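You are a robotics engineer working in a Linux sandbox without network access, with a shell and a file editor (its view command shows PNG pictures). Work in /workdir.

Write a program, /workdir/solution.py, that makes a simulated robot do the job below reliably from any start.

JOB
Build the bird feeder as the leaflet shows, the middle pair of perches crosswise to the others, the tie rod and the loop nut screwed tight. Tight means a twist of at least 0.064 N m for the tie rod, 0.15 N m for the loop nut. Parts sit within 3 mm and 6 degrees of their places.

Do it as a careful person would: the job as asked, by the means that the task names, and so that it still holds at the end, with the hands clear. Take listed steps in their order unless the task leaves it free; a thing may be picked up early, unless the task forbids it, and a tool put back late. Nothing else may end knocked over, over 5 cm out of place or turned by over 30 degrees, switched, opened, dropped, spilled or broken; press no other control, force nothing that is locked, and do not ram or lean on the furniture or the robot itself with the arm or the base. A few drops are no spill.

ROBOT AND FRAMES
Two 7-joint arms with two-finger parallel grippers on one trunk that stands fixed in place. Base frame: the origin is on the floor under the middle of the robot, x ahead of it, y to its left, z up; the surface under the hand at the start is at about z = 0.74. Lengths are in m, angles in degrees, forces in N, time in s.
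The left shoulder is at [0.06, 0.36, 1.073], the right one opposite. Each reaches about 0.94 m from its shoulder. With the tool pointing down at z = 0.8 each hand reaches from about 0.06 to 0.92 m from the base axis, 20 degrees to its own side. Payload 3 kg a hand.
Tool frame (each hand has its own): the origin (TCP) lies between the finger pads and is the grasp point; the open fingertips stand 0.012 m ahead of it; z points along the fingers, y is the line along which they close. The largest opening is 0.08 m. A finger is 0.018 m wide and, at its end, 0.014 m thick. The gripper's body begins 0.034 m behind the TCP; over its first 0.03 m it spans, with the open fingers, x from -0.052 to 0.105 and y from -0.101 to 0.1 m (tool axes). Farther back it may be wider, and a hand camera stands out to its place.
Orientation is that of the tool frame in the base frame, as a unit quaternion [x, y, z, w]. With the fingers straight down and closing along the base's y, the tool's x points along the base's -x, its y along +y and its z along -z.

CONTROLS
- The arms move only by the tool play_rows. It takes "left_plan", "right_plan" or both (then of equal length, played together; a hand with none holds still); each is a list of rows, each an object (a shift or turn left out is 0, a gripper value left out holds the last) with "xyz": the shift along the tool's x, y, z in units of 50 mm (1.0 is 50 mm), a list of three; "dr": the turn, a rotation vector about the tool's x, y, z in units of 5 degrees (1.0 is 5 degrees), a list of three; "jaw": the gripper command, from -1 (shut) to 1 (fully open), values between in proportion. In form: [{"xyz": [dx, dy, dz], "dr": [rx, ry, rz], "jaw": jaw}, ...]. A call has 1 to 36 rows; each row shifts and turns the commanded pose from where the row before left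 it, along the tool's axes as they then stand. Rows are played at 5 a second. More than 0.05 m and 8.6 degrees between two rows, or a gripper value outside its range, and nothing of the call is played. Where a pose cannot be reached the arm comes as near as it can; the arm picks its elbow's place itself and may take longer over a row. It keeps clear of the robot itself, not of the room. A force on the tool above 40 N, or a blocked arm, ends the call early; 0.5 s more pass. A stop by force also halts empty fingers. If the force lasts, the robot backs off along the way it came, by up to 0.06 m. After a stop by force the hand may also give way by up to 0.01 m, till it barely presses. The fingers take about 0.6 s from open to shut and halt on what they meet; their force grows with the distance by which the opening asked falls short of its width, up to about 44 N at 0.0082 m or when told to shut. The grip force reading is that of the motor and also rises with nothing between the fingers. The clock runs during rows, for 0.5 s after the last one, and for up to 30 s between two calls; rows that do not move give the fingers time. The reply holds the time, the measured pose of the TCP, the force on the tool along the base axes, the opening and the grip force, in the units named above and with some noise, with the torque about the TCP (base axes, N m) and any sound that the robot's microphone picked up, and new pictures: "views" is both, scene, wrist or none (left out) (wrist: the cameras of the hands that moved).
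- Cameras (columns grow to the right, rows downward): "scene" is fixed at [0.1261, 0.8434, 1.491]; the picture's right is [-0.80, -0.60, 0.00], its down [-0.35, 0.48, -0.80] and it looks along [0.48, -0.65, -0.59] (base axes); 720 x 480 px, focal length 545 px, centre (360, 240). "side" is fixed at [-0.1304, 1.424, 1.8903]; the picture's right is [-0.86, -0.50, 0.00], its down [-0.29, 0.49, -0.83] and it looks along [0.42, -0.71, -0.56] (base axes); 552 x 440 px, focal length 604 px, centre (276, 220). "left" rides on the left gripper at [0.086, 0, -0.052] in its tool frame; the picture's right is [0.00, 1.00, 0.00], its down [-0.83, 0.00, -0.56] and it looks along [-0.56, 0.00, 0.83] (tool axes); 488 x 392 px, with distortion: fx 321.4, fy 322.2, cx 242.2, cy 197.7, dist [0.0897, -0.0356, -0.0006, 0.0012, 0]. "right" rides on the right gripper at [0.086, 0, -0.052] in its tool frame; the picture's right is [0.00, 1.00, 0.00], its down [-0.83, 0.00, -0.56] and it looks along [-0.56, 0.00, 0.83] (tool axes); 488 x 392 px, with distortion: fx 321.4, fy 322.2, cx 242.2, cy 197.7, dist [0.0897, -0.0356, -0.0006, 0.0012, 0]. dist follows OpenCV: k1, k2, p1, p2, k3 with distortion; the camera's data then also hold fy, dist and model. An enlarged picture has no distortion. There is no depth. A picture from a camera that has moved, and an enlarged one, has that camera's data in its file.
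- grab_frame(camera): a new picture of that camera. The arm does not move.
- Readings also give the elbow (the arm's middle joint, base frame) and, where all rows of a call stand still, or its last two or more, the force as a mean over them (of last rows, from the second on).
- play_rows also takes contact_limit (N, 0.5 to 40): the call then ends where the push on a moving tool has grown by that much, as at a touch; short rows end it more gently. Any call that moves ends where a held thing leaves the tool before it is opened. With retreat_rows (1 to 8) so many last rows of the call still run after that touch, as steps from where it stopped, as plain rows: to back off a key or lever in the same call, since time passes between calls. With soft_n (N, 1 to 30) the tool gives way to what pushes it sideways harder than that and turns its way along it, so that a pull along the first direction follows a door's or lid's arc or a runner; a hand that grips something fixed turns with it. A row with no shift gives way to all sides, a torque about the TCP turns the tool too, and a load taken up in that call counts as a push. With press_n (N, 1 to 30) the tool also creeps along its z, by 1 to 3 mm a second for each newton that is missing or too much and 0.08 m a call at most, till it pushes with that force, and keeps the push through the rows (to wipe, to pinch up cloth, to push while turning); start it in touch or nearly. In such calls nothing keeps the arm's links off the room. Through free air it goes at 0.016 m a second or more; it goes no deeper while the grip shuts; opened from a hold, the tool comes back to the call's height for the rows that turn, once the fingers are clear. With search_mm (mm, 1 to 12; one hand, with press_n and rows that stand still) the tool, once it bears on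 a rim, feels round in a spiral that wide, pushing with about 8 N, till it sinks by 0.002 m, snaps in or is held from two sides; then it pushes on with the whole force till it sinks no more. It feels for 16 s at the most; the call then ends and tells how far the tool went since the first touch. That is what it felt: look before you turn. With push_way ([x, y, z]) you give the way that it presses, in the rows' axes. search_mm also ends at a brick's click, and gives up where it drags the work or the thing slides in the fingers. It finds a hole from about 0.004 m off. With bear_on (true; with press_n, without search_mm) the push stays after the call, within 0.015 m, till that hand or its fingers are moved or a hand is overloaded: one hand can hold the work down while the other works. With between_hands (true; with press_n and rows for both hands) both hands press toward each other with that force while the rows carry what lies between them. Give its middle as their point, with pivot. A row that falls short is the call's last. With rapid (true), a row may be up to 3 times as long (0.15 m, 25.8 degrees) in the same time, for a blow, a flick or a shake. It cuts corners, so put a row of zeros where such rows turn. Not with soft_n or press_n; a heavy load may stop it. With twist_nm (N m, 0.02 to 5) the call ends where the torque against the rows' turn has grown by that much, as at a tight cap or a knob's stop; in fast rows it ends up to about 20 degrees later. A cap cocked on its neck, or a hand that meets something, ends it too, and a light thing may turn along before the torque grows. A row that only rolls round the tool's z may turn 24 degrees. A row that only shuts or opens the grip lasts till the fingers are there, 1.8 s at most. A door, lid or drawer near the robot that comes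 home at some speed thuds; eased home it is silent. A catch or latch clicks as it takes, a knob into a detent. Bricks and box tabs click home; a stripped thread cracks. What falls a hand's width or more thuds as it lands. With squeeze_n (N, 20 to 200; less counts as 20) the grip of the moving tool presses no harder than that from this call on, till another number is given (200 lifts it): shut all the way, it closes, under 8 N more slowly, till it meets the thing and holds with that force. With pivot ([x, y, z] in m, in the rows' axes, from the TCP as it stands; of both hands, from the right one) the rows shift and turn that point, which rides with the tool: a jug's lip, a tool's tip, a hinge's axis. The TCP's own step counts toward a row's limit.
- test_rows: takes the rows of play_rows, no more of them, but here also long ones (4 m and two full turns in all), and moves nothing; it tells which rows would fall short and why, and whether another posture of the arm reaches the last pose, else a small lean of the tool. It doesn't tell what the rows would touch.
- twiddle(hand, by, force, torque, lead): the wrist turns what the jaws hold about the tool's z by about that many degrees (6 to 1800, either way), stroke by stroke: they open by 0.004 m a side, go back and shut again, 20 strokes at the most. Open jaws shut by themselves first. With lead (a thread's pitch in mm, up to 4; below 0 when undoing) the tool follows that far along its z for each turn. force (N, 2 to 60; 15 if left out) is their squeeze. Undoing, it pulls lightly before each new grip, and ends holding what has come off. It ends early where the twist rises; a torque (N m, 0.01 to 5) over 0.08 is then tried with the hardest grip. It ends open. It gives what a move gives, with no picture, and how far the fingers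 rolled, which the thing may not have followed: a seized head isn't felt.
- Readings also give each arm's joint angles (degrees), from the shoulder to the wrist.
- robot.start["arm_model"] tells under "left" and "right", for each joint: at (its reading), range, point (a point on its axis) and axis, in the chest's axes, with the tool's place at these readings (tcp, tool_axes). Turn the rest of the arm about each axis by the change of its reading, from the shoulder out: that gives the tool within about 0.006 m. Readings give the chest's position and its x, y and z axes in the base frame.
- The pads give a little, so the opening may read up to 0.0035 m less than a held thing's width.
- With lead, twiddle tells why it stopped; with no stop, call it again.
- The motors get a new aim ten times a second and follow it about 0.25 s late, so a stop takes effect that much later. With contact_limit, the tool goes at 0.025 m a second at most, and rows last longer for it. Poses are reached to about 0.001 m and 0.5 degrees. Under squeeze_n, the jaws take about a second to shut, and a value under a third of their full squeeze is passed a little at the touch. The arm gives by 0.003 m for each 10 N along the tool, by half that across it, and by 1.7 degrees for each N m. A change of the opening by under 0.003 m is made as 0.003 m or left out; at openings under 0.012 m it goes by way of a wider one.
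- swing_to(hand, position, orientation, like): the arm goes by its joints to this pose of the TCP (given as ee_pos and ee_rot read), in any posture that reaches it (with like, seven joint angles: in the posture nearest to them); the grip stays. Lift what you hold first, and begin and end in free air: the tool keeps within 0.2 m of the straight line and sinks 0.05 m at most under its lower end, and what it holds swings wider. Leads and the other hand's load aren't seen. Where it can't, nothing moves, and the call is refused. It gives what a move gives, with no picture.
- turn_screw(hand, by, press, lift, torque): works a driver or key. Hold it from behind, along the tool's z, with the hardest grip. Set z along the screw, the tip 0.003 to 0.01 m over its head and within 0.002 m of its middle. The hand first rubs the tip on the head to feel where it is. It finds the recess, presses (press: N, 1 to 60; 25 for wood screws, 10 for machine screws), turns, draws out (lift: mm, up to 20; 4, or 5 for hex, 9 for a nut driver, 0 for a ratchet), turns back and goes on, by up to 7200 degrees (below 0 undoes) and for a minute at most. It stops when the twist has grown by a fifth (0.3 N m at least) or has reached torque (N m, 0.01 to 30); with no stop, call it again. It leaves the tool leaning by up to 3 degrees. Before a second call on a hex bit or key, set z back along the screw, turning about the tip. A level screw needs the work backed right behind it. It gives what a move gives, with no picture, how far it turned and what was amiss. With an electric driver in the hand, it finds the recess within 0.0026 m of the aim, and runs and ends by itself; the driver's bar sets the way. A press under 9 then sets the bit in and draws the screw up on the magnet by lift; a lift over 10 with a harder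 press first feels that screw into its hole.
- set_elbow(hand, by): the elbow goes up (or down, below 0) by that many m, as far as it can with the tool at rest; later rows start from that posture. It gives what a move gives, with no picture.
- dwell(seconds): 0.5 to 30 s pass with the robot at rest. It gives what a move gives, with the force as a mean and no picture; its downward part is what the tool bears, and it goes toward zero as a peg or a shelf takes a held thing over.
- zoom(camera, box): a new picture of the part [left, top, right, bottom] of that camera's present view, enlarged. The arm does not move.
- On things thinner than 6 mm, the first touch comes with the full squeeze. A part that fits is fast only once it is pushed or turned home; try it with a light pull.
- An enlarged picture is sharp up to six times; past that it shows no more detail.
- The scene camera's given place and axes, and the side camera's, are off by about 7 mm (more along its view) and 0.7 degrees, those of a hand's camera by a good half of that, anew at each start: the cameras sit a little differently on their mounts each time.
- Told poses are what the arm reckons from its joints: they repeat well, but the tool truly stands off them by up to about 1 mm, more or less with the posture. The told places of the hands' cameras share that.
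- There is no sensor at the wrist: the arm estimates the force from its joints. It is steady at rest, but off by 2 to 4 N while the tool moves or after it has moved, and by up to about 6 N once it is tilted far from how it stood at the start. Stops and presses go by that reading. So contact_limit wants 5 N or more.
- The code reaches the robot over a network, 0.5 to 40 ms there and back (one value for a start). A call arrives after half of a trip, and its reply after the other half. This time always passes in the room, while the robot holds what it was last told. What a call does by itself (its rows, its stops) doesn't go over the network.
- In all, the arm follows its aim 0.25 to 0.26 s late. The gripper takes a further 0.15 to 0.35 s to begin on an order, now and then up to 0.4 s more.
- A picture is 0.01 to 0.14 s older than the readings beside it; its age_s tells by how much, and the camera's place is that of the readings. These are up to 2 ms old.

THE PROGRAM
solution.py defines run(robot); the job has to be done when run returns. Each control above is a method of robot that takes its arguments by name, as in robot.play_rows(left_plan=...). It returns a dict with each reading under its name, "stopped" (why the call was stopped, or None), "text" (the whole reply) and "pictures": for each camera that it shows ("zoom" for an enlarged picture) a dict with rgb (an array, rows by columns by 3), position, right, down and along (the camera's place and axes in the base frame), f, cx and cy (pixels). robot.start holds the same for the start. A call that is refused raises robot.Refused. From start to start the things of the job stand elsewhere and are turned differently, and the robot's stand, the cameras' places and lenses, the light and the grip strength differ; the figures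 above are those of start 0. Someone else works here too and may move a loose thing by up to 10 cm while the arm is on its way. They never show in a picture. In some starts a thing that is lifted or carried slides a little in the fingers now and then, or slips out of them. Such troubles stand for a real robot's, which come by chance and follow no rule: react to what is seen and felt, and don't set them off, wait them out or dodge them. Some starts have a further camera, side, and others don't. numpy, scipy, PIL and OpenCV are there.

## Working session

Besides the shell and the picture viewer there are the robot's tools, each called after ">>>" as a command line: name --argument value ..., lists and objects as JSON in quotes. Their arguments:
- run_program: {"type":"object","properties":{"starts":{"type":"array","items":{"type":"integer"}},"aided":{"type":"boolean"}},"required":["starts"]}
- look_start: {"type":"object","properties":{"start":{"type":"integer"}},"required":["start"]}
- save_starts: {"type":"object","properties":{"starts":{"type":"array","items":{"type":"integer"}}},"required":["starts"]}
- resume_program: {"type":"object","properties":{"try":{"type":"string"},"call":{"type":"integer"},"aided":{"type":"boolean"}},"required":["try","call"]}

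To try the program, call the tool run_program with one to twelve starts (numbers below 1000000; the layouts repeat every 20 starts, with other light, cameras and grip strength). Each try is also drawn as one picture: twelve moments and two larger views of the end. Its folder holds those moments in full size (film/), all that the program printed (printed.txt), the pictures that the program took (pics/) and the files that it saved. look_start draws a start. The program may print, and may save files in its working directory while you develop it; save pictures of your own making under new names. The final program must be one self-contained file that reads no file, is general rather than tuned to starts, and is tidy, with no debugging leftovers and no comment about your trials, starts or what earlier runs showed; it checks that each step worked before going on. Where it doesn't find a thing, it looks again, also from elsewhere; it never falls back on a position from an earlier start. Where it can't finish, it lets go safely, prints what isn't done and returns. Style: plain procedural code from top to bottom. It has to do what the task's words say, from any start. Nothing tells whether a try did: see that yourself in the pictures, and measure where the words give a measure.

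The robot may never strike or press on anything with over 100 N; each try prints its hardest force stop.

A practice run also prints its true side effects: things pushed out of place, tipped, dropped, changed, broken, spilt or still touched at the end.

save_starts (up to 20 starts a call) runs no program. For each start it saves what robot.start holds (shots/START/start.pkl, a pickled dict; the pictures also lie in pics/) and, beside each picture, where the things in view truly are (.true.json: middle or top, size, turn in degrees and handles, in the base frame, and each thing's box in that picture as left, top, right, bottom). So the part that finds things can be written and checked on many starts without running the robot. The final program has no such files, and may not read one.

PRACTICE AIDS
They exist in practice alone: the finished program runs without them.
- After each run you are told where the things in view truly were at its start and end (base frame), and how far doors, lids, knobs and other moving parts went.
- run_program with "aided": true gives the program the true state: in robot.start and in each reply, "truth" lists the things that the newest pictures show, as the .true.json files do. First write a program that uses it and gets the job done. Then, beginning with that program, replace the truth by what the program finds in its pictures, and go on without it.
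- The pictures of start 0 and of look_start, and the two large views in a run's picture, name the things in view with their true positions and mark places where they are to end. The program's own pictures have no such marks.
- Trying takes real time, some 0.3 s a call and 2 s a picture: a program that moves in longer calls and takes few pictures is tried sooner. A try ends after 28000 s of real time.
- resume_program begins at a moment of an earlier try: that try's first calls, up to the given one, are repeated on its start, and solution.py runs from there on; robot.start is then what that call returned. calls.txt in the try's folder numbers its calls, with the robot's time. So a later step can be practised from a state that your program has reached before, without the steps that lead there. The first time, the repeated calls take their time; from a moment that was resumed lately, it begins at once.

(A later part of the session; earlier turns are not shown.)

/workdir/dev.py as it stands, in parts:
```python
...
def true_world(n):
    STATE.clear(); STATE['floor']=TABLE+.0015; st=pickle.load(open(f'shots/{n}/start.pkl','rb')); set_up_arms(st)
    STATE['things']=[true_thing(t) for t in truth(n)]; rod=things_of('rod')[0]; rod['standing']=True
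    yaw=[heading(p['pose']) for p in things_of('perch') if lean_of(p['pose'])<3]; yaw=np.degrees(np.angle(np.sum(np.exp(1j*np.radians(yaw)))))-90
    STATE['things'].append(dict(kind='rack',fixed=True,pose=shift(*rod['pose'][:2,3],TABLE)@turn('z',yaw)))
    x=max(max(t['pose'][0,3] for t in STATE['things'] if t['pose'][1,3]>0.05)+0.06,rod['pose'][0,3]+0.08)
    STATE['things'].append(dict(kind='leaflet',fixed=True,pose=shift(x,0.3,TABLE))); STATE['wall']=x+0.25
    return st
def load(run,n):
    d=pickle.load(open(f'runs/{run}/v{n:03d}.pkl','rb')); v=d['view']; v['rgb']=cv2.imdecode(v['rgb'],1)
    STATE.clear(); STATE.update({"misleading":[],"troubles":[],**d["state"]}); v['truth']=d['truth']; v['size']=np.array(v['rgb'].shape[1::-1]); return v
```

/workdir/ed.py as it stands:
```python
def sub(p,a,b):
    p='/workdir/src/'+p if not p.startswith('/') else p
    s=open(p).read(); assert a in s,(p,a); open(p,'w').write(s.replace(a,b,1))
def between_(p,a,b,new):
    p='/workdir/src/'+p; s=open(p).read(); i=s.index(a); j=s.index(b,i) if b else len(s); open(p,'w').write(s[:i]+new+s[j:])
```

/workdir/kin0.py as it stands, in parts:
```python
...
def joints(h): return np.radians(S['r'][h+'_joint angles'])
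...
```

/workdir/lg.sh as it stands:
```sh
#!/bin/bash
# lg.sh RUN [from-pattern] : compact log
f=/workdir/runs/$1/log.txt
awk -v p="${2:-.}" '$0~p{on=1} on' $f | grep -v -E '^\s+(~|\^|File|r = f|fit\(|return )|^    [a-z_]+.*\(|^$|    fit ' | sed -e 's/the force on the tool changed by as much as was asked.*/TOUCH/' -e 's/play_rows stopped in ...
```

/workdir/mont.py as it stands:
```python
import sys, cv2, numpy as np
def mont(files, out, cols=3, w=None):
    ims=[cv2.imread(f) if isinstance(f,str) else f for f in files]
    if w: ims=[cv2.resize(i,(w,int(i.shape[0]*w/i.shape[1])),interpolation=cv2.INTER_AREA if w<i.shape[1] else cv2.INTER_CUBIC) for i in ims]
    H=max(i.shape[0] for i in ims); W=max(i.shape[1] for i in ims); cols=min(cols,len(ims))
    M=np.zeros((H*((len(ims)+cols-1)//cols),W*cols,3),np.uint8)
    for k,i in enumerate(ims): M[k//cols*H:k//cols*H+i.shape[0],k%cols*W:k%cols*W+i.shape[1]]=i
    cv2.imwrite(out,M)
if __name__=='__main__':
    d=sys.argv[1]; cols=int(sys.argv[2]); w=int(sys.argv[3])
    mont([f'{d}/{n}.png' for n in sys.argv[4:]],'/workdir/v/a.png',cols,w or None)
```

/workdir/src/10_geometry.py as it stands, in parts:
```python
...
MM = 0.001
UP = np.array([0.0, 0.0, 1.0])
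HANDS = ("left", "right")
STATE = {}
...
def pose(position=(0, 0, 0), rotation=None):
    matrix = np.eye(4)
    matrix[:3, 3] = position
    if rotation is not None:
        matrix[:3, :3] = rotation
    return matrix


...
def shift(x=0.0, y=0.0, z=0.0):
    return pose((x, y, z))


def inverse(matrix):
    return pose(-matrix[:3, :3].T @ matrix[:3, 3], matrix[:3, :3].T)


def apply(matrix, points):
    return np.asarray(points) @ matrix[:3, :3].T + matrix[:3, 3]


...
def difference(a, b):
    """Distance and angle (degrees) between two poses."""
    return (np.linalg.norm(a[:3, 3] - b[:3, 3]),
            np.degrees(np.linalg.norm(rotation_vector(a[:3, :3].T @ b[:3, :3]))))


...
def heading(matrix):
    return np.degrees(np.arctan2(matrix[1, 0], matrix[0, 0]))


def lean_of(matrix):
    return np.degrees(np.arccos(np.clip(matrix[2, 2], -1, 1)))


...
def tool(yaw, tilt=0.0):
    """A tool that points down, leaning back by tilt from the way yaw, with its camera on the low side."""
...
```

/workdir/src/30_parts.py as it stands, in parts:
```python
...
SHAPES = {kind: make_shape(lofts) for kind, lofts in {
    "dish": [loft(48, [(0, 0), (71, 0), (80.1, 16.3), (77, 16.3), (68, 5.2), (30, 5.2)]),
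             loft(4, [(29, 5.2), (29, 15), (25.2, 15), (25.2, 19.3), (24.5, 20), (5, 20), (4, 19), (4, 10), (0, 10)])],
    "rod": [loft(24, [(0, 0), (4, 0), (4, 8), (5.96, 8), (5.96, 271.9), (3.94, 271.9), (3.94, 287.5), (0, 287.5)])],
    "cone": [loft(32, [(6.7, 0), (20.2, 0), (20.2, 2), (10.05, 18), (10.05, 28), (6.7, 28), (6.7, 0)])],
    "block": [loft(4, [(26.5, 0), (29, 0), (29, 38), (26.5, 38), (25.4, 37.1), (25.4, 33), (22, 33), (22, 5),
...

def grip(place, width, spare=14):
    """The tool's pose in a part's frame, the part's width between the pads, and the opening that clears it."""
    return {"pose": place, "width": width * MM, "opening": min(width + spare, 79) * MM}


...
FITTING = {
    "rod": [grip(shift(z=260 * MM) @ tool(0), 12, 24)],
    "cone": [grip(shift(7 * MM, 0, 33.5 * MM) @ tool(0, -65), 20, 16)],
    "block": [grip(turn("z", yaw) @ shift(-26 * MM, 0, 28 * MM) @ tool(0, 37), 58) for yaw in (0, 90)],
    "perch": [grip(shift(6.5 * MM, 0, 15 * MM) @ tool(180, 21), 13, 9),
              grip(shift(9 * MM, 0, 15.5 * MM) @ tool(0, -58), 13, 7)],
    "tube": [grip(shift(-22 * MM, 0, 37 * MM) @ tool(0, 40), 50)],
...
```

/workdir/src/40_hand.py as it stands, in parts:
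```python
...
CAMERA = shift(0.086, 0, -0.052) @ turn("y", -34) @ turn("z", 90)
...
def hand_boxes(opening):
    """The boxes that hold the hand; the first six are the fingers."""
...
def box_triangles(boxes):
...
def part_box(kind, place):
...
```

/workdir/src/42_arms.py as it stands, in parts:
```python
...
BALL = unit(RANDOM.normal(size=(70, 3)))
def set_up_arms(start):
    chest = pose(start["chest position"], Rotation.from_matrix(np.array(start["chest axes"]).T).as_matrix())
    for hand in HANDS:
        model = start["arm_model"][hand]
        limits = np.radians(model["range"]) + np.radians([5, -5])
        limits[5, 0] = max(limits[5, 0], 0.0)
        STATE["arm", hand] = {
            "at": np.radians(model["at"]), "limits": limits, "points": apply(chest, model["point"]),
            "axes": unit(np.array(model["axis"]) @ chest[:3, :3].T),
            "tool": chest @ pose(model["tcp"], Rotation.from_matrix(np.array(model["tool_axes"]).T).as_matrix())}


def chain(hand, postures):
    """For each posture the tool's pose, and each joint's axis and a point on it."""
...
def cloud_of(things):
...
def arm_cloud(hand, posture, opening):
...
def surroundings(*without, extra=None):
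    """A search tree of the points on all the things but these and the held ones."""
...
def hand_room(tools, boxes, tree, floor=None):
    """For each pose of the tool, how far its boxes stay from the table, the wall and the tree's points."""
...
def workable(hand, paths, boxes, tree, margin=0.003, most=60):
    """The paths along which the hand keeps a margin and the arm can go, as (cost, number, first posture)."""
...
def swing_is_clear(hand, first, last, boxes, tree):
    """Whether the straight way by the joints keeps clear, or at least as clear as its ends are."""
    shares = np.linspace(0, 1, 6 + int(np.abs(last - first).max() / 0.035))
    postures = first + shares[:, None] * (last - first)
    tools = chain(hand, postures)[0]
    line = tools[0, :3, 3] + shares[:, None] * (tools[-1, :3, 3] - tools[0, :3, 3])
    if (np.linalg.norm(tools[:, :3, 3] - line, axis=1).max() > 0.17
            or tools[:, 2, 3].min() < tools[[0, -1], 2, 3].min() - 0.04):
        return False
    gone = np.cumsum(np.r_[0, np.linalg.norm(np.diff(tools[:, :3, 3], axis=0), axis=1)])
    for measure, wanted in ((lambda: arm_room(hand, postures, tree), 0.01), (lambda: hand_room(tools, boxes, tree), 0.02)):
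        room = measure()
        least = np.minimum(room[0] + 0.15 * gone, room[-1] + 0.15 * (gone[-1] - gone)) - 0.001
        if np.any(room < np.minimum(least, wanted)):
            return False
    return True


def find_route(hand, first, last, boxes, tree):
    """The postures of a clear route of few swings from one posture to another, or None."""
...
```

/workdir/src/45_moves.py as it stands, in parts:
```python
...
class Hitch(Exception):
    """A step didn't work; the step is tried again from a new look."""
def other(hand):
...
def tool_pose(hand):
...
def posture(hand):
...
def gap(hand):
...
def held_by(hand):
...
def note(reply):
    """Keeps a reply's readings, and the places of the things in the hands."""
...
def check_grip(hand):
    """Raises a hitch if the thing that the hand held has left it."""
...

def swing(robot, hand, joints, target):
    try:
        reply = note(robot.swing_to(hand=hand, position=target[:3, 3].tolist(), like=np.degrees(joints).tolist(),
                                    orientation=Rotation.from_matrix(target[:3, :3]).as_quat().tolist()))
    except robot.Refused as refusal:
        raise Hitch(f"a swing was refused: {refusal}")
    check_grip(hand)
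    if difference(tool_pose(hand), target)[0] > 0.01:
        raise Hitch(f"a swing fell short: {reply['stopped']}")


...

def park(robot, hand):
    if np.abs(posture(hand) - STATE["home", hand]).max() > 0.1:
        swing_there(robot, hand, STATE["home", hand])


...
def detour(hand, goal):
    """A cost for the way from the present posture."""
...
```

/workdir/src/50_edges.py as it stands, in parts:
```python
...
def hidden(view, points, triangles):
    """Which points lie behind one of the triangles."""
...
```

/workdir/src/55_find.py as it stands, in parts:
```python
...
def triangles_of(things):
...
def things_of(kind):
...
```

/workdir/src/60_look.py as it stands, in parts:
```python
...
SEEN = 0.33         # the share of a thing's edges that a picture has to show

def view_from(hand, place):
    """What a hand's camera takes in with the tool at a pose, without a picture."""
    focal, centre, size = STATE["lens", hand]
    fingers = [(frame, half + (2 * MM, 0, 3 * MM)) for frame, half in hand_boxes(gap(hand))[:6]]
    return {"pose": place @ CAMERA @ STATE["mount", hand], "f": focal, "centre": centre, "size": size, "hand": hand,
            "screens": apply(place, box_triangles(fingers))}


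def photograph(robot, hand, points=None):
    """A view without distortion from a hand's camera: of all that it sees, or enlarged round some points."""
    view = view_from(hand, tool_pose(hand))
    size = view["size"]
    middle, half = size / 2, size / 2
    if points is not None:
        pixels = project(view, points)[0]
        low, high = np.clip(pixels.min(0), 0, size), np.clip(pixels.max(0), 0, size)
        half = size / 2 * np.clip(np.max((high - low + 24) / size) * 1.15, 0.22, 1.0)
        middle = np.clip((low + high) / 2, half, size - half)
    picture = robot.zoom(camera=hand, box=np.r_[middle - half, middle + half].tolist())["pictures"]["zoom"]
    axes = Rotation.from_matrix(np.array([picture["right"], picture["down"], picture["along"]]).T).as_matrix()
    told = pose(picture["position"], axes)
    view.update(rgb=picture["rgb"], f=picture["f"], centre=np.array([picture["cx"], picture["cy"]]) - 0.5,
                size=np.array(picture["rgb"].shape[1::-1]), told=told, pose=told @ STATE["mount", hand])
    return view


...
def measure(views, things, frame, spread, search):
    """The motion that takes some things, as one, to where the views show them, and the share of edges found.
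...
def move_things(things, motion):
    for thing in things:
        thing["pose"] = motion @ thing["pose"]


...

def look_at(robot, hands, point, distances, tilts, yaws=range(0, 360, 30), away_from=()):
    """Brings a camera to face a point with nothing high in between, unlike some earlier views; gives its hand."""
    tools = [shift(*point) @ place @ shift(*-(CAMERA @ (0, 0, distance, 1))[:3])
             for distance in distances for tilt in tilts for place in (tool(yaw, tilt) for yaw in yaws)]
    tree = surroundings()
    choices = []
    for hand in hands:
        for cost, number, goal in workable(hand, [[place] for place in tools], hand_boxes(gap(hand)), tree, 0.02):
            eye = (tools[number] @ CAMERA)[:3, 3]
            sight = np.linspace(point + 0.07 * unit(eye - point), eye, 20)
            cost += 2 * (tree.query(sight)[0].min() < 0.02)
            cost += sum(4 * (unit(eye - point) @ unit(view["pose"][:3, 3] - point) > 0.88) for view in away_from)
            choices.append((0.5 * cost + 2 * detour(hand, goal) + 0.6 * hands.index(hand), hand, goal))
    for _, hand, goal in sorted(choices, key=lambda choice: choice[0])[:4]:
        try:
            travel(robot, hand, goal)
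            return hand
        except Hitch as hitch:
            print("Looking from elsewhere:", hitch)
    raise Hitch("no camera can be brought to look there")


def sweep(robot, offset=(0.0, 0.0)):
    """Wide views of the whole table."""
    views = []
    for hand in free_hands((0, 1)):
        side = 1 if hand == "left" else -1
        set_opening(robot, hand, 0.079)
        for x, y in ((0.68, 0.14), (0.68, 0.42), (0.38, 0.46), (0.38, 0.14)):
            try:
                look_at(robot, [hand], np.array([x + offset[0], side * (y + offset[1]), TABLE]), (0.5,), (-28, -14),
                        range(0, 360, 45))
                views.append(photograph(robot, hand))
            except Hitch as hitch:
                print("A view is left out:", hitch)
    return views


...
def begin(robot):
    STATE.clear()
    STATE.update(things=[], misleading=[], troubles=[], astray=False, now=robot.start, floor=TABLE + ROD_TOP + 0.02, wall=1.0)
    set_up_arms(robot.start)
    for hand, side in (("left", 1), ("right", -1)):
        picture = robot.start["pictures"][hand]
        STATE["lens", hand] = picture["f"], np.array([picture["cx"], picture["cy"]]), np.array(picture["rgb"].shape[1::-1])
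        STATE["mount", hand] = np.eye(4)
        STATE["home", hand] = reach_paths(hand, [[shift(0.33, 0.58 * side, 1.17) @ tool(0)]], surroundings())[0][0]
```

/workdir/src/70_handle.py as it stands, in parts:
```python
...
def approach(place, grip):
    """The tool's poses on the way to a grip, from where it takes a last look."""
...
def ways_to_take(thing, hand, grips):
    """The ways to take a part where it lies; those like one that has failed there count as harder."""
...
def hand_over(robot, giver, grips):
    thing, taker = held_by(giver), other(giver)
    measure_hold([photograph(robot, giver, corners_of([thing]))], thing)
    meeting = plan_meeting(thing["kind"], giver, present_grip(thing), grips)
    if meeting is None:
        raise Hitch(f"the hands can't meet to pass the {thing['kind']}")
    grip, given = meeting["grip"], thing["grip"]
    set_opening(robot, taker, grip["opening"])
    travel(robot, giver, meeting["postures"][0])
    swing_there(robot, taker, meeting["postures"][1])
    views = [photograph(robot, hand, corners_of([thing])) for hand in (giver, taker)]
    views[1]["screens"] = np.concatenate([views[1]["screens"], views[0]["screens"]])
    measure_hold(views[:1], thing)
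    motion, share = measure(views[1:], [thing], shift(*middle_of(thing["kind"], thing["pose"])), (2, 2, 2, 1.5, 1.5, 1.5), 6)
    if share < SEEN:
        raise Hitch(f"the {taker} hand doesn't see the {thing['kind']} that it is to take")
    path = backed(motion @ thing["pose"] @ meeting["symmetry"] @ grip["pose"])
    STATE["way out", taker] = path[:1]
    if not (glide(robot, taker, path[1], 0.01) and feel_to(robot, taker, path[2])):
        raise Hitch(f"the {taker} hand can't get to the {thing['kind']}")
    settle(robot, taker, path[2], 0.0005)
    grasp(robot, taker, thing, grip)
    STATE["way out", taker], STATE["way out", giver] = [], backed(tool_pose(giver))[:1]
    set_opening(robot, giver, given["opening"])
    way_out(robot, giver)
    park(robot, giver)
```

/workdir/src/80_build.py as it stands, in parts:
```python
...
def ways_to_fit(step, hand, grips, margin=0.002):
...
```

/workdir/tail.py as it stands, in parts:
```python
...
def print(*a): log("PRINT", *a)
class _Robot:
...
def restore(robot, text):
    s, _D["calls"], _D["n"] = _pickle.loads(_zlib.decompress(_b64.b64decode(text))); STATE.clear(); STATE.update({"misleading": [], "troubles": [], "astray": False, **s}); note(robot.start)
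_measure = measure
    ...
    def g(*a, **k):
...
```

```bash
cd /workdir && cat > e3.py <<'EOF'
from ed import *
L='src/60_look.py'; M='src/45_moves.py'; A='src/42_arms.py'; H='src/70_handle.py'; B='src/80_build.py'; P='src/30_parts.py'
sub(L,'''        thing["pose"] = motion @ thing["pose"]
''','''        place = motion @ thing["pose"]
        thing["pose"] = pose(place[:3, 3], Rotation.from_matrix(place[:3, :3]).as_matrix())
''')
between_(L,'def view_from(','def photograph(','''def hand_screens(hand, place, count=None):
    """The triangles of the first of a hand's boxes, a little enlarged, with the tool at a pose."""
    boxes = [(frame, half + (2 * MM, 0, 3 * MM)) for frame, half in hand_boxes(gap(hand))[:count]]
    return apply(place, box_triangles(boxes))


def view_from(hand, place):
    """What a hand's camera takes in with the tool at a pose, without a picture."""
    focal, centre, size = STATE["lens", hand]
    screens = np.concatenate([hand_screens(hand, place, 6), hand_screens(other(hand), tool_pose(other(hand)))])
    return {"pose": place @ CAMERA @ STATE["mount", hand], "f": focal, "centre": centre, "size": size, "hand": hand,
            "screens": screens}


''')
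sub(H,'''    views[1]["screens"] = np.concatenate([views[1]["screens"], views[0]["screens"]])
''','')
between_(L,'def look_at(','    tree = surroundings()\n    choices','''def facing(point, distance, tilt, yaw):
    """A pose of the tool in which its camera faces a point."""
    return shift(*point) @ tool(yaw, tilt) @ shift(*-(CAMERA @ (0, 0, distance, 1))[:3])


def look_at(robot, hands, point, distances, tilts, yaws=range(0, 360, 30), away_from=()):
    """Brings a camera to face a point with nothing high in between, unlike some earlier views; gives its hand."""
    tools = [facing(point, distance, tilt, yaw) for distance in distances for tilt in tilts for yaw in yaws]
''')
sub(L,'def sweep(robot','''def watching_postures(thing, place):
    """Postures from which the free hand's camera sees a held part over its place from the side, the best first."""
    holder, hand = thing["hand"], other(thing["hand"])
    options = [(distance, tilt, side * angle) for distance in (0.26, 0.34, 0.44) for tilt in (20, 31, 42)
               for side in (1, -1) for angle in (45, 60, 75, 90, 105)]
    tools = [facing(place[:3, 3], distance, tilt, heading(place) + 180 + angle) for distance, tilt, angle in options]
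    arm = arm_cloud(holder, posture(holder), gap(holder))
    tree = surroundings(extra=np.concatenate([arm + offset - 0.015 * UP for offset in 0.04 * BALL[:10]]))
    over = shift(z=0.018) @ place
    screens = np.concatenate([triangles_of(t for t in STATE["things"] if t is not thing),
                              hand_screens(holder, over @ inverse(thing["hold"]))])
    probes, links, choices = apply(over, SHAPES[thing["kind"]]["cloud"]), cKDTree(arm), []
    for cost, number, goal in workable(hand, [[each] for each in tools], hand_boxes(gap(hand)), tree, 0.02, len(tools)):
        view, (distance, _, angle) = view_from(hand, tools[number]), options[number]
        shown = 1 - hidden(view, probes, screens).mean()
        if shown > 0.4 and links.query(np.linspace(place[:3, 3], view["pose"][:3, 3])[25:])[0].min() > 0.025:
            choices.append((0.3 * cost + detour(hand, goal) + distance + abs(abs(angle) - 80) / 60 - 3 * shown, goal))
    return [goal for _, goal in sorted(choices, key=lambda choice: choice[0])]


def post_watcher(robot, thing, place):
    """Brings the free hand's camera to watch a held part go into its place; gives that hand, or None."""
    hand = other(thing["hand"])
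    for goal in watching_postures(thing, place)[:3]:
        try:
            swing_there(robot, hand, goal)
            return hand
        except Hitch as hitch:
            print("Watching from elsewhere:", hitch)
    return None


def view_on(robot, hand, support, points):
    """A view of some points, set right by where it shows a built part; in a list that is empty if it doesn't."""
    view = photograph(robot, hand, points)
    motion, share = measure([view], [support], support["pose"], (3, 3, 3, 0.3, 0.3, 0.5), 8)
    view["pose"] = inverse(motion) @ view["pose"]
    return [view] if share > SEEN else []


def sweep(robot''')
# refused swings
between_(M,'def swing(','def park(','''def swing(robot, hand, joints):
    """Swings an arm to a posture; tells whether the robot has taken that way."""
    target = chain(hand, joints[None])[0][0]
    try:
        reply = note(robot.swing_to(hand=hand, position=target[:3, 3].tolist(), like=np.degrees(joints).tolist(),
                                    orientation=Rotation.from_matrix(target[:3, :3]).as_quat().tolist()))
    except robot.Refused:
        STATE["refused"].append((hand, posture(hand), joints))
        return False
    check_grip(hand)
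    if difference(tool_pose(hand), target)[0] > 0.01:
        raise Hitch(f"a swing fell short: {reply['stopped']}")
    return True


def swing_there(robot, hand, goal):
    """Takes an arm to a posture by a clear route, and by another one where the robot refuses a swing."""
    thing, idle = held_by(hand), other(hand)
    boxes = hand_boxes(gap(hand)) + ([part_box(thing["kind"], thing["hold"])] if thing else [])
    tree = surroundings(extra=np.concatenate([arm_cloud(idle, posture(idle), gap(idle)),
                                              cloud_of(filter(None, [held_by(idle)]))]))
    STATE["refused"] = []
    for _ in range(5):
        route = find_route(hand, posture(hand), goal, boxes, tree)
        if route is None:
            break
        if all(swing(robot, hand, stop) for stop in route):
            return
    raise Hitch(f"the {hand} arm finds no clear way")


''')
sub(A,'''    shares = np.linspace(0, 1, 6 + int(''','''    if any(name == hand and min(np.abs(np.r_[first - a, last - b]).max(), np.abs(np.r_[first - b, last - a]).max()) < 0.5
           for name, a, b in STATE["refused"]):
        return False
    shares = np.linspace(0, 1, 6 + int(''')
sub(L,'troubles=[], astray','troubles=[], refused=[], astray')
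sub(P,'''def grip(place, width, spare=14):
    """The tool's pose in a part's frame, the part's width between the pads, and the opening that clears it."""
    return {"pose": place, "width": width * MM, "opening": min(width + spare, 79) * MM}''','''def grip(place, width, spare=14, risk=0.0):
    """The tool's pose in a part's frame, the part's width between the pads, and the opening that clears it."""
    return {"pose": place, "width": width * MM, "opening": min(width + spare, 79) * MM, "risk": risk}''')
sub(P,'''    "perch": [grip(shift(6.5 * MM, 0, 15 * MM) @ tool(180, 21), 13, 9),
              grip(shift(9 * MM, 0, 15.5 * MM) @ tool(0, -58), 13, 7)],''','''    "perch": [grip(shift(6.5 * MM, 0, 15 * MM) @ tool(180, 21), 13, 9)],''')
sub(P,''', spare=14, risk=0.0):''',''', spare=14):''')
sub(P,''', "risk": risk}''','}')
EOF
python3 e3.py; cat t13.py; cat t16.py; grep -n "refused" runs/021_start*/log.txt | cut -c1-400
```

```text
from dev import *
for n in map(int,sys.argv[1:]):
    st=true_world(n); STATE['now']=st; things_of('dish')[0]['built']=True
    for hand, side in (("left", 1), ("right", -1)): STATE["home", hand] = reach_paths(hand, [[shift(0.33, 0.58 * side, 1.17) @ tool(0)]], surroundings())[0][0]
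    STATE["area"] = Delaunay([thing["pose"][:2, 3] for thing in STATE["things"] if thing["kind"] != "leaflet"])
    STATE['things'].append(dict(kind='nut',pose=shift(.40,-.38,0)@turn('z',40*n)@RESTS['nut'][1],score=1))
    out=[]; t0=time.time()
    for step in LEAFLET:
        kind=step['kind']; fits={h:fitting_options(step,h) for h in HANDS}; fitters={h:[w['grip'] for w in ws] for h,ws in fits.items() if ws}
        things=[t for t in things_of(kind) if not t.get('built')]
        plans=[(w['cost']+f['cost'],t,w,f) for t in things for h in fitters for f in fits[h] for w in ways_to_take(t,h,[f['grip']])[:1]]
        if not fitters: out.append(kind+':NOFIT'); break
        if plans: c,t,w,f=min(plans,key=lambda p:p[0]); how=w['hand'][0].upper()
        else:
            t=things[0]; takes=sorted(best_of_each_grip(sorted((w for h in HANDS for w in ways_to_take(t,h,FITTING[kind]+CARRYING[kind])),key=cost_of)),key=cost_of)
            r=plan_relay(t,takes,fitters); ho=None if r else plan_handover(t,takes,fitters); how='relay' if r else 'hand'+ho['hand'][0] if ho else 'NONE%d'%len(takes); f=min((w for ws in fits.values() for w in ws),key=cost_of); c=f['cost']
        if f['angle']: move_things(built_things(),spin(f['angle']))
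        t.update(pose=seat_of(step,f['label']),built=True,standing=False); out.append(f"{kind[:2]}:{how}{f['angle'] or ''}({c:.1f})")
    print(n,' '.join(out),f'{time.time()-t0:.0f}s',flush=True)
from dev import *
s,_,_=pickle.load(open(f'runs/020_start8/cp_fail.pkl','rb')); STATE.clear(); STATE.update(s)
for t in STATE['things']: print(t['kind'],t['pose'][:3,3].round(3),round(lean_of(t['pose'])),round(heading(t['pose'])),round(t.get('score',0),2),t.get('built'))
for h in HANDS: print(h,tool_pose(h)[:3,3],np.degrees(posture(h)).round(),np.degrees(STATE['home',h]).round())
th=min(things_of('perch'),key=lambda t:np.linalg.norm(t['pose'][:2,3]-(.373,-.103)))
t0=time.time()
for h in HANDS:
    print(h,[(round(w['cost'],2),FITTING['perch'].index(w['grip']) if w['grip'] is FITTING['perch'][0] else 1,w['angle']) for w in fitting_options(PERCH,h)],time.time()-t0)
    for w in ways_to_take(th,h,FITTING['perch']):
        print('  take',w['grip'] is FITTING['perch'][0],round(w['cost'],2),np.degrees(w['posture']).round())
        boxes=hand_boxes(w['grip']['opening']); tree=surroundings(extra=arm_cloud(other(h),STATE['home',other(h)],.08))
        print('   rooms',arm_room(h,np.array([posture(h),w['posture']]),tree),hand_room(chain(h,np.array([posture(h),w['posture']]))[0],boxes,tree))
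        r=find_route(h,posture(h),w['posture'],boxes,tree); print('   route',r and len(r),time.time()-t0)
h='left'; w=ways_to_take(th,h,FITTING['perch'])[0]; boxes=hand_boxes(w['grip']['opening']); tree=surroundings(extra=arm_cloud(other(h),STATE['home',other(h)],.08))
_s=swing_is_clear; cnt=[0]
def swing_is_clear(hand,first,last,boxes,tree):
    r=_s(hand,first,last,boxes,tree); P=first+np.linspace(0,1,30)[:,None]*(last-first); T=chain(hand,P)[0]
    line=T[0,:3,3]+np.linspace(0,1,30)[:,None]*(T[-1,:3,3]-T[0,:3,3]); cnt[0]+=1
    if cnt[0]<25: print(r,T[0,:3,3].round(2),T[-1,:3,3].round(2),'dev',np.linalg.norm(T[:,:3,3]-line,axis=1).max().round(2),'sink',(T[[0,-1],2,3].min()-T[:,2,3].min()).round(2),'arm',arm_room(hand,P,tree).min().round(3),'hand',hand_room(T,boxes,tree).min().round(3))
    return r
print(find_route(h,posture(h),w['posture'],boxes,tree),cnt); T=chain(h,w['posture'][None])[0][0]; print(T.round(2)); print(arm_balls(h,w['posture'][None])[0].round(2))
runs/021_start3/log.txt:143:[536s c292 v61] PRINT Fitting the perch: a swing was refused: it found no way there; nothing moved.
runs/021_start8/log.txt:99:[378s c203 v41] PRINT Fitting the perch: a swing was refused: it found no way there; nothing moved.Traceback (most recent call last):
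  File "/workdir/e3.py", line 3, in <module>
    sub(L,'''        thing["pose"] = motion @ thing["pose"]
    ~~~^^^^^^^^^^^^^^^^^^^^^^^^^^^^^^^^^^^^^^^^^^^^^^^^^^^^
    ''','''        place = motion @ thing["pose"]
    ^^^^^^^^^^^^^^^^^^^^^^^^^^^^^^^^^^^^^^^^^^^^^
            thing["pose"] = pose(place[:3, 3], Rotation.from_matrix(place[:3, :3]).as_matrix())
            ^^^^^^^^^^^^^^^^^^^^^^^^^^^^^^^^^^^^^^^^^^^^^^^^^^^^^^^^^^^^^^^^^^^^^^^^^^^^^^^^^^^
    ''')
    ^^^^
  File "/workdir/ed.py", line 3, in sub
    s=open(p).read(); assert a in s,(p,a); open(p,'w').write(s.replace(a,b,1))
      ~~~~^^^
FileNotFoundError: [Errno 2] No such file or directory: '/workdir/src/src/60_look.py'
```

```bash
cd /workdir && cat ed.py && sed -i "s#^L='src/60_look.py'.*#L='60_look.py'; M='45_moves.py'; A='42_arms.py'; H='70_handle.py'; B='80_build.py'; P='30_parts.py'#" e3.py && python3 e3.py && cat >> ed.py <<'EOF'
L='60_look.py'; M='45_moves.py'; A='42_arms.py'; H='70_handle.py'; B='80_build.py'; P='30_parts.py'; F='55_find.py'; E='50_edges.py'
EOF
sed -i "s/STATE.clear(); STATE\['floor'\]=TABLE+.0015;/STATE.clear(); STATE.update(troubles=[],refused=[],misleading=[]); STATE['floor']=TABLE+.0015;/" dev.py
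sed -i 's/{"misleading":\[\],"troubles":\[\],/{"misleading":[],"troubles":[],"refused":[],/' dev.py
sed -i 's/{"misleading": \[\], "troubles": \[\],/{"misleading": [], "troubles": [], "refused": [],/' tail.py
python3 - <<'EOF'
s=open('/workdir/t13.py').read()
s=s.replace("    STATE[\"area\"]","""    for hand in HANDS:
        p=st['pictures'][hand]; STATE['lens',hand]=p['f'],np.array([p['cx'],p['cy']]),np.array(p['rgb'].shape[1::-1]); STATE['mount',hand]=np.eye(4)
    STATE["area"]""")
s=s.replace("        t.update(pose=seat_of","""        if kind=='perch':
            h=f['hand']; f2=ways_to_fit(step,h,[f['grip']])[0]; now=dict(st); T=chain(h,f2['posture'][None])[0][0]
            now[h+'_joint angles']=np.degrees(f2['posture']); now[h+'_ee_pos']=T[:3,3]; now[h+'_ee_rot']=Rotation.from_matrix(T[:3,:3]).as_quat(); now[h+'_finger_gap']=.013; now[other(h)+'_joint angles']=np.degrees(STATE['home',other(h)]); STATE['now']=now
            t.update(hand=h,hold=inverse(f['grip']['pose'])); t['pose']=T@t['hold']; t1=time.time(); ws=watching_postures(t,f2['place']); how+=f"[d{heading(f2['place']):.0f} w{len(ws)} {time.time()-t1:.0f}s]"; t['hand']=None; STATE['now']=st
        t.update(pose=seat_of""")
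open('/workdir/t13.py','w').write(s)
EOF
(timeout 560 python3 t13.py 0 1 2 3 4 5 6 7 8 9 > v/t13a.txt 2>&1 &  timeout 560 python3 t13.py 10 11 12 13 14 15 16 17 18 19 > v/t13b.txt 2>&1; wait); cat v/t13a.txt v/t13b.txt
```

```text
def sub(p,a,b):
    p='/workdir/src/'+p if not p.startswith('/') else p
    s=open(p).read(); assert a in s,(p,a); open(p,'w').write(s.replace(a,b,1))
def between_(p,a,b,new):
    p='/workdir/src/'+p; s=open(p).read(); i=s.index(a); j=s.index(b,i) if b else len(s); open(p,'w').write(s[:i]+new+s[j:])
0 ro:R(0.7) co:relay(0.8) bl:R(2.2) pe:L[d83 w2 0s](2.1) pe:R[d-97 w3 0s](2.4) tu:L(1.4) bl:L(1.6) pe:R[d173 w15 0s](2.6) pe:R[d-67 w0 0s]60(3.7) tu:L(1.5) bl:L(1.8) pe:relay[d23 w7 0s](0.8) pe:relay[d-157 w11 0s](1.0) tu:L(1.1) ro:L(0.9) nu:handl(0.2) 17s
1 ro:R(0.7) co:L(1.7) bl:R(2.0) pe:R[d-73 w1 0s](2.0) pe:R[d-73 w1 0s]180(3.6) tu:L(1.4) bl:L(1.5) pe:R[d-163 w13 0s](2.5) pe:R[d-73 w1 0s]90(3.7) tu:L(1.5) bl:L(1.4) pe:R[d17 w13 0s](3.3) pe:relay[d-163 w12 0s](1.1) tu:R(1.0) ro:L(1.0) nu:handr(0.2) 10s
2 ro:R(0.7) co:L(1.8) bl:L(2.2) pe:R[d170 w17 0s](2.2) pe:L[d170 w16 0s]180(3.8) tu:L(1.3) bl:L(1.3) pe:L[d80 w2 0s](2.0) pe:R[d-100 w5 0s](2.5) tu:L(1.6) bl:L(1.4) pe:L[d170 w15 0s](2.1) pe:NONE0[d-70 w2 0s]60(2.3) tu:L(1.7) ro:L(0.9) nu:handr(0.2) 11s
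3 ro:R(0.7) co:L(1.8) bl:L(2.0) pe:R[d-41 w7 0s]30(3.7) pe:R[d-41 w7 0s]180(3.8) tu:L(1.3) bl:R(2.2) pe:R[d-131 w2 0s](2.7) pe:R[d49 w10 0s](3.2) tu:L(1.2) bl:L(1.5) pe:L[d-41 w9 0s](1.9) pe:R[d-41 w6 0s]180(3.5) tu:L(1.1) ro:R(1.2) nu:handr(0.2) 10s
4 ro:R(0.7) co:L(1.8) bl:L(2.4) pe:R[d-66 w1 0s]60(4.1) pe:R[d-66 w1 0s]180(4.1) tu:L(1.4) bl:L(1.7) pe:R[d-156 w3 0s](3.4) pe:R[d-66 w3 0s]90(4.1) tu:L(1.3) bl:L(1.8) pe:relay[d24 w12 0s](0.8) pe:relay[d-156 w4 0s](1.7) tu:L(1.1) ro:L(0.9) nu:handr(0.2) 12s
5 ro:R(0.7) co:L(1.8) bl:R(1.9) pe:R[d-178 w9 0s](2.7) pe:R[d-58 w2 0s]60(3.6) tu:L(1.7) bl:L(1.8) pe:R[d-148 w5 0s](2.4) pe:R[d-58 w2 0s]90(3.7) tu:L(1.4) bl:L(2.1) pe:R[d32 w14 0s](2.4) pe:relay[d-148 w5 0s](1.1) tu:L(1.2) ro:R(1.0) nu:handr(0.2) 10s
6 ro:handr(0.2) co:L(1.8) bl:L(1.8) pe:L[d91 w1 0s](2.1) pe:R[d-89 w3 0s](2.1) tu:L(1.5) bl:R(1.4) pe:R[d-179 w15 0s](2.3) pe:L[d1 w9 0s](3.2) tu:L(1.4) bl:L(1.6) pe:relay[d91 w0 0s](0.8) pe:relay[d-89 w1 0s](0.8) tu:L(1.1) ro:L(1.0) nu:handr(0.2) 13s
7 ro:R(0.7) co:L(1.7) bl:L(2.2) pe:R[d-65 w5 0s](2.3) pe:L[d115 w0 0s](3.4) tu:L(1.8) bl:L(1.9) pe:R[d-155 w1 0s](3.0) pe:R[d-35 w11 0s]60(3.7) tu:L(1.4) bl:relay(0.6) pe:relay[d55 w5 0s](0.9) pe:relay[d-125 w0 0s](1.9) tu:L(1.1) ro:L(1.4) nu:handr(0.2) 13s
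8 ro:R(0.7) co:L(1.8) bl:L(2.1) pe:L[d86 w2 0s](2.0) pe:R[d-94 w2 0s](2.2) tu:R(1.7) bl:L(1.8) pe:R[d176 w12 0s](2.6) pe:R[d-64 w1 0s]60(3.7) tu:L(1.4) bl:L(2.1) pe:relay[d26 w8 0s](0.8) pe:NONE0[d-154 w6 0s](1.2) tu:L(0.9) ro:R(1.1) nu:handr(0.2) 11s
9 ro:R(0.8) co:L(1.8) bl:R(2.2) pe:R[d-55 w1 0s]60(3.3) pe:L[d125 w0 0s](3.0) tu:L(1.6) bl:L(1.6) pe:L[d35 w10 0s](3.3) pe:R[d-175 w6 0s]30(4.8) tu:L(1.4) bl:relay(0.7) pe:relay[d-85 w1 0s](1.0) pe:relay[d95 w1 0s](1.1) tu:L(1.0) ro:L(1.8) nu:handr(0.2) 13s
10 ro:R(0.7) co:relay(0.8) bl:R(2.0) pe:R[d-62 w3 0s]60(3.6) pe:R[d-62 w3 0s]180(3.6) tu:L(1.6) bl:L(1.4) pe:R[d-152 w5 0s](2.5) pe:R[d28 w12 0s](3.2) tu:L(1.3) bl:L(1.5) pe:relay[d-62 w2 0s](0.8) pe:relay[d118 w2 0s](1.2) tu:L(1.0) ro:L(1.0) nu:handr(0.2) 17s
11 ro:R(0.8) co:L(1.7) bl:L(2.1) pe:R[d-37 w3 0s]30(4.2) pe:L[d143 w2 0s](4.1) tu:L(1.8) bl:R(2.3) pe:R[d-127 w2 0s](3.2) pe:relay[d53 w5 0s](1.7) tu:L(2.3) bl:relay(0.6) pe:NONE0[d-37 w7 0s](0.8) pe:relay[d143 w1 0s](2.1) tu:L(2.7) ro:L(1.1) nu:handr(0.3) 14s
12 ro:R(0.8) co:L(1.7) bl:L(2.9) pe:L[d63 w5 0s]120(3.8) pe:R[d-117 w1 0s](2.7) tu:L(1.6) bl:L(2.8) pe:R[d-27 w12 0s](3.1) pe:R[d-27 w12 0s]180(4.7) tu:L(1.3) bl:L(1.5) pe:L[d63 w5 0s](1.8) pe:relay[d-117 w0 0s](1.6) tu:L(1.3) ro:L(1.6) nu:handr(0.3) 11s
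13 ro:R(0.7) co:relay(0.9) bl:L(1.9) pe:R[d-100 w1 0s](1.9) pe:R[d-70 w0 0s]150(3.3) tu:L(1.6) bl:L(1.6) pe:R[d-160 w8 0s](3.0) pe:R[d20 w15 0s](3.5) tu:L(1.6) bl:R(1.7) pe:R[d-70 w1 0s](2.3) pe:relay[d110 w1 0s](1.0) tu:L(1.3) ro:L(1.1) nu:handr(0.2) 16s
14 ro:R(0.8) co:L(1.7) bl:L(2.3) pe:R[d-90 w1 0s](2.7) pe:R[d-30 w4 0s]120(4.1) tu:L(1.5) bl:L(1.9) pe:R[d-120 w1 0s](2.9) pe:R[d60 w6 0s](3.7) tu:L(1.7) bl:L(2.1) pe:relay[d-30 w11 0s](0.8) pe:relay[d150 w1 0s](2.0) tu:L(1.6) ro:L(1.1) nu:handr(0.2) 11s
15 ro:R(0.7) co:L(1.9) bl:R(1.8) pe:R[d-94 w4 0s](1.8) pe:L[d86 w2 0s](1.9) tu:L(1.3) bl:L(1.3) pe:L[d176 w13 0s](2.4) pe:R[d-64 w0 0s]60(3.8) tu:L(1.3) bl:L(2.2) pe:relay[d26 w6 0s](0.8) pe:relay[d-154 w11 0s](1.0) tu:L(1.1) ro:L(1.0) nu:handr(0.2) 11s
16 ro:R(0.7) co:L(2.5) bl:L(1.6) pe:L[d88 w2 0s](2.1) pe:R[d-92 w3 0s](2.4) tu:L(1.4) bl:L(1.4) pe:L[d178 w16 0s](2.4) pe:R[d-62 w0 0s]60(3.9) tu:L(1.4) bl:R(2.1) pe:relay[d28 w6 0s](0.8) pe:relay[d-152 w11 0s](0.9) tu:L(0.9) ro:L(0.9) nu:handr(0.2) 10s
17 ro:R(0.8) co:L(1.8) bl:R(2.1) pe:L[d93 w3 0s](2.4) pe:R[d-87 w1 0s](3.3) tu:L(1.6) bl:L(2.1) pe:L[d3 w17 0s](2.9) pe:R[d-177 w8 0s](3.5) tu:L(1.3) bl:L(4.7) pe:relay[d93 w2 0s](1.1) pe:relay[d-87 w0 0s](1.1) tu:L(1.0) ro:R(2.1) nu:handr(0.2) 12s
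18 ro:R(0.7) co:L(1.7) bl:L(2.5) pe:R[d-177 w9 0s](3.0) pe:R[d-57 w1 0s]60(3.8) tu:L(1.6) bl:L(1.9) pe:L[d33 w8 0s](2.9) pe:R[d-147 w5 0s](3.5) tu:L(1.4) bl:L(3.8) pe:relay[d-57 w2 0s](0.8) pe:NONE0[d123 w3 0s](1.2) tu:L(1.1) ro:L(0.9) nu:handl(0.2) 12s
19 ro:R(0.7) co:relay(0.9) bl:L(2.0) pe:R[d-85 w5 0s](2.4) pe:R[d-55 w9 0s]150(3.7) tu:L(1.8) bl:L(1.7) pe:R[d-145 w2 0s](2.5) pe:relay[d35 w10 0s](1.6) tu:L(1.4) bl:R45(3.3) pe:relay[d-100 w3 0s](1.1) pe:relay[d80 w1 0s](1.2) tu:L(1.3) ro:R(2.1) nu:handr(0.2) 17s
```

```bash
cd /workdir && awk '/STEP 3/{on=1} on' runs/021_start3/log.txt | cut -c1-150 | head -42; ./lg.sh 021_start3 . 150 | grep -E "PRINT|STEP" | head -8
cat > t18.py <<'EOF'
from dev import *
for n in map(int,sys.argv[1:]):
    st=true_world(n); STATE['now']=st; things_of('rod')[0]['pose']=things_of('dish')[0]['pose']@shift(z=.012); g=FITTING['perch'][0]; rack=things_of('rack')[0]['pose']
    for t in things_of('perch'):
        path=np.array(approach(t['pose'],g)); B=hand_boxes(g['opening'])
        print(n,t['pose'][:3,3].round(3),'inrack',(apply(inverse(rack),t['pose'][:3,3])*1000).round(),'yaw %.0f lean %.0f'%(heading(t['pose']),lean_of(t['pose'])),'room',[round(1000*hand_room(path,[b],surroundings()).min()) for b in B],[len(ways_to_take(t,h,[g])) for h in HANDS])
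EOF
python3 t18.py 0 2 6 7 11
```

```text
[435s c225 v49] STEP 3 perch
[440s c228 v50]   looked perch [('perch', 0.72, 'err [-0.7  0.3 -0.9] lean 2.1/2 yaw -161.9/-162.0'), ('perch', 0.7, 'err [-0.8 -0.3 -0.5] lean 2.0/2 
[448s c231 v51]     fit perch [50, 51] 0.77 [ 0.3 -0.9  0.7] [-0.3  0.6  0.2]
[448s c231 v51]     fit perch [51] 0.80 [ 0.  0. -0.] [-0. -0.  0.]
[448s c231 v51]   sharpen right perch err [-0.6 -1.2  0.2] lean 1.4/2 yaw -161.3/-162.0
[454s c235 v51]   grasp right perch 0.0131
[456s c237 v52]     fit perch [52] 0.84 [ 0.3  0.2 -0.6] [ 0.5 -0.1  0.3]
[456s c237 v52]   hold err [-1.3 -0.5  0.3] lean 1.2/2 yaw -161.6/-162.0
[462s c241 v53]     fit perch [53] 0.95 [ 0.2  0.6 -1.3] [ 0.4 -0.1  0.2]
[462s c241 v53]   hold err [-0.4 -1.2  0.3] lean 0.4/1 yaw -108.9/-109.0
[462s c241 v53]     fit block [53] 0.69 [-0.6  0.2 -0.1] [-0.2  0.1  0.2]
[462s c241 v53]   support err [-0.5 -0.1  0.1] lean 0.0/0 yaw 71.2/-109.0
[468s c248 v53]   ! play_rows stopped in row 2 (right hand): the force on the tool changed by as much as was asked; the  
[469s c249 v53]   ! play_rows stopped in row 3 (right hand): the force on the tool changed by as much as was asked; the  
[470s c249 v53]   descend False [-0.1 -0.4  9.7] [-1.1, -0.5, 0.5]
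[470s c249 v53] PRINT Fitting the perch: the perch doesn't go into its seat.
[470s c249 v53] checkpoint h2 cpu 72 real 509
[482s c256 v55]   located err [0.1 0.1 0. ] lean 0.0/0 yaw -19.4/161.0
[482s c257 v56]     fit perch [56] 0.88 [ 0.1  0.2 -0.5] [ 0.3 -0.  -0.2]
[482s c257 v56]   hold err [-0.7  0.2  0.5] lean 20.8/20 yaw -180.0/179.0
[491s c262 v57]     fit perch [57] 0.94 [ 0.5  0.1 -1.2] [ 0.3 -0.1 -0.1]
[491s c262 v57]   hold err [-0.2 -1.1  0.5] lean 0.2/0 yaw -109.4/-110.0
[491s c262 v57]     fit block [57] 0.76 [ 0.1 -0.4  0.4] [-0.2  0.1  0.6]
[491s c262 v57]   support err [0.3 0.1 0.2] lean 0.0/0 yaw 71.3/-109.0
[498s c269 v57]   descend True [-0.1 -0.1  0.7] [0.0, -0.2, 0.5]
[503s c273 v58]     fit block [58] 0.85 [ 1.1 -0.3 -0.1] [-0.2 -0.1 -0.2]
[503s c273 v58]     fit perch [58] 0.85 [ 0.2 -0.1  1.4] [ 0.2  4.5 -0. ]
[503s c273 v58]   seated True err [-0.3 -1.4  1.2] lean 4.5/5 yaw -108.7/-109.0
[503s c273 v58] checkpoint s4 cpu 75 real 547
[503s c273 v58] STEP 4 perch
[511s c277 v59]   looked perch [('perch', 0.82, 'err [ 0.3 -0.1 -0.9] lean 2.1/2 yaw -160.9/-162.0'), ('perch', 0.81, 'err [-0.3  0.3 -0.7] lean 2.1/2
[525s c282 v60]     fit perch [59, 60] 0.79 [-0.8 -0.   1.6] [ 0.9 -0.4 -1.1]
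[525s c282 v60]     fit perch [60] 0.77 [-0. -0.  0.] [ 0. -0. -0.]
[525s c282 v60]   sharpen left perch err [-0.5 -0.1  0.7] lean 2.9/2 yaw -162.0/-162.0
[532s c288 v60]   grasp left perch 0.013
[535s c290 v61]     fit perch [61] 0.95 [ 1.5 -0.2 -1.3] [ 0.4  1.7 -0.5]
[535s c290 v61]   hold err [0.2 0.8 1.8] lean 4.5/2 yaw -161.2/-161.0
[536s c292 v61] PRINT Fitting the perch: a swing was refused: it found no way there; nothing moved.
[536s c292 v61] checkpoint h3 cpu 81 real 577
[546s c298 v63]   located err [ 0.2 -0.2  0. ] lean 0.0/0 yaw -18.4/161.0
[546s c299 v64]     fit perch [64] 0.84 [-0.9 -0.   1.4] [ 0.2 -0.7 -0.5]
[546s c299 v64]   hold err [ 0.2  0.1 -1.2] lean 58.6/59 yaw 1.2/2.0
[77s c39 v18] STEP 0 rod
[268s c121 v28] STEP 1 cone
[332s c163 v34] STEP 2 block
[355s c175 v36] PRINT Fitting the block: the hand can't get to the block.
[435s c225 v49] STEP 3 perch
[470s c249 v53] PRINT Fitting the perch: the perch doesn't go into its seat.
[503s c273 v58] STEP 4 perch
[536s c292 v61] PRINT Fitting the perch: a swing was refused: it found no way there; nothing moved.
0 [ 0.752 -0.102  0.752] inrack [261. -95.  12.] yaw 173 lean 13 room [4, 15, 22, 4, 15, 21, 25, 25, 19, 25, 19, 8] [0, 1]
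0 [ 0.655 -0.17   0.762] inrack [191.   1.  22.] yaw 179 lean 2 room [4, 15, 22, 4, 12, 19, 25, 25, 25, 25, 25, 25] [1, 1]
0 [ 0.655 -0.206  0.762] inrack [155.   0.  22.] yaw 179 lean 2 room [4, 12, 19, 4, 13, 19, 25, 25, 25, 25, 25, 25] [1, 1]
0 [ 0.654 -0.242  0.762] inrack [119.   0.  22.] yaw 179 lean 2 room [4, 12, 19, 4, 12, 19, 10, 25, 25, 25, 25, 25] [1, 1]
0 [ 0.654 -0.278  0.762] inrack [83. -0. 22.] yaw 179 lean 2 room [4, 12, 19, 4, 13, 19, 10, 25, 25, 25, 25, 25] [0, 1]
0 [ 0.653 -0.314  0.762] inrack [47.  0. 22.] yaw 179 lean 2 room [4, 12, 19, 4, 1, 0, 10, 25, 25, 25, 25, 25] [0, 0]
2 [0.83  0.015 0.752] inrack [ 366. -167.   12.] yaw 86 lean 13 room [4, 15, 22, 4, 15, 21, 0, 25, 14, 7, 0, 0] [0, 0]
2 [ 0.636 -0.128  0.762] inrack [191.  -0.  22.] yaw 170 lean 2 room [4, 15, 22, 4, 13, 19, 25, 25, 25, 25, 25, 25] [1, 1]
2 [ 0.63  -0.164  0.762] inrack [154.  -0.  22.] yaw 170 lean 2 room [4, 12, 19, 4, 12, 19, 25, 25, 25, 25, 25, 25] [1, 1]
2 [ 0.623 -0.199  0.762] inrack [119.   0.  22.] yaw 170 lean 2 room [4, 12, 19, 4, 13, 19, 10, 25, 25, 25, 25, 20] [1, 1]
2 [ 0.617 -0.235  0.762] inrack [82.  0. 22.] yaw 170 lean 2 room [4, 12, 19, 4, 15, 21, 10, 25, 25, 25, 25, 16] [1, 1]
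2 [ 0.595 -0.431  0.752] inrack [-115.  -12.   12.] yaw -13 lean 13 room [4, 15, 22, 4, 15, 21, 14, 25, 25, 25, 25, 8] [0, 1]
6 [ 0.591 -0.012  0.752] inrack [213. 169.  12.] yaw -24 lean 13 room [4, 15, 22, 4, 15, 21, 7, 25, 10, 25, 25, 0] [0, 0]
6 [ 0.749 -0.081  0.762] inrack [190.  -1.  22.] yaw 164 lean 2 room [4, 15, 22, 4, 12, 19, 25, 25, 25, 25, 25, 25] [1, 1]
6 [ 0.739 -0.115  0.762] inrack [155.  -1.  22.] yaw 164 lean 2 room [4, 12, 19, 4, 13, 19, 25, 25, 25, 25, 25, 25] [1, 1]
6 [ 0.729 -0.15   0.762] inrack [119.  -1.  22.] yaw 164 lean 2 room [4, 12, 19, 4, 12, 19, 10, 25, 25, 25, 25, 25] [1, 1]
6 [ 0.719 -0.184  0.762] inrack [83. -1. 22.] yaw 164 lean 2 room [4, 12, 19, 4, 13, 19, 10, 25, 25, 25, 25, 25] [1, 1]
6 [ 0.708 -0.219  0.762] inrack [47.  0. 22.] yaw 164 lean 2 room [4, 12, 19, 4, 1, 0, 10, 25, 25, 25, 25, 25] [0, 0]
7 [ 0.563 -0.071  0.752] inrack [215. 125.  12.] yaw -20 lean 13 room [4, 15, 22, 4, 15, 21, 4, 25, 6, 25, 25, 0] [0, 0]
7 [ 0.689 -0.092  0.762] inrack [191.   0.  22.] yaw -179 lean 2 room [4, 15, 22, 4, 12, 19, 22, 25, 25, 25, 25, 24] [1, 1]
7 [ 0.69  -0.128  0.762] inrack [155.  -0.  22.] yaw -179 lean 2 room [4, 12, 19, 4, 13, 19, 25, 25, 25, 25, 25, 25] [0, 1]
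7 [ 0.69  -0.164  0.762] inrack [119.   0.  22.] yaw -179 lean 2 room [4, 12, 19, 4, 12, 19, 11, 25, 25, 25, 25, 25] [1, 1]
7 [ 0.691 -0.2    0.762] inrack [83. -0. 22.] yaw -179 lean 2 room [4, 12, 19, 4, 13, 19, 10, 25, 25, 25, 25, 25] [1, 1]
7 [ 0.691 -0.236  0.762] inrack [47.  1. 22.] yaw -179 lean 2 room [4, 12, 19, 4, 1, 0, 10, 25, 25, 25, 25, 25] [0, 0]
11 [0.533 0.201 0.752] inrack [453. -23.  12.] yaw 148 lean 13 room [4, 15, 21, 4, 15, 21, 0, 25, 6, 25, 25, 0] [0, 0]
11 [0.587 0.04  0.752] inrack [292. -77.  12.] yaw -26 lean 13 room [4, 15, 22, 4, 15, 21, 0, 25, 25, 25, 12, 8] [0, 0]
11 [ 0.511 -0.097  0.762] inrack [155.  -1.  22.] yaw -180 lean 2 room [4, 15, 22, 4, 13, 19, 25, 25, 25, 25, 25, 25] [1, 1]
11 [ 0.511 -0.133  0.762] inrack [119.  -1.  22.] yaw -180 lean 2 room [4, 12, 19, 4, 13, 19, 10, 25, 25, 25, 25, 25] [1, 1]
11 [ 0.511 -0.169  0.762] inrack [83. -1. 22.] yaw -180 lean 2 room [4, 12, 19, 4, 13, 19, 10, 25, 25, 25, 25, 25] [0, 1]
11 [ 0.511 -0.205  0.762] inrack [47. -1. 22.] yaw -180 lean 2 room [4, 12, 19, 4, 1, 0, 10, 25, 25, 25, 25, 25] [0, 0]
```

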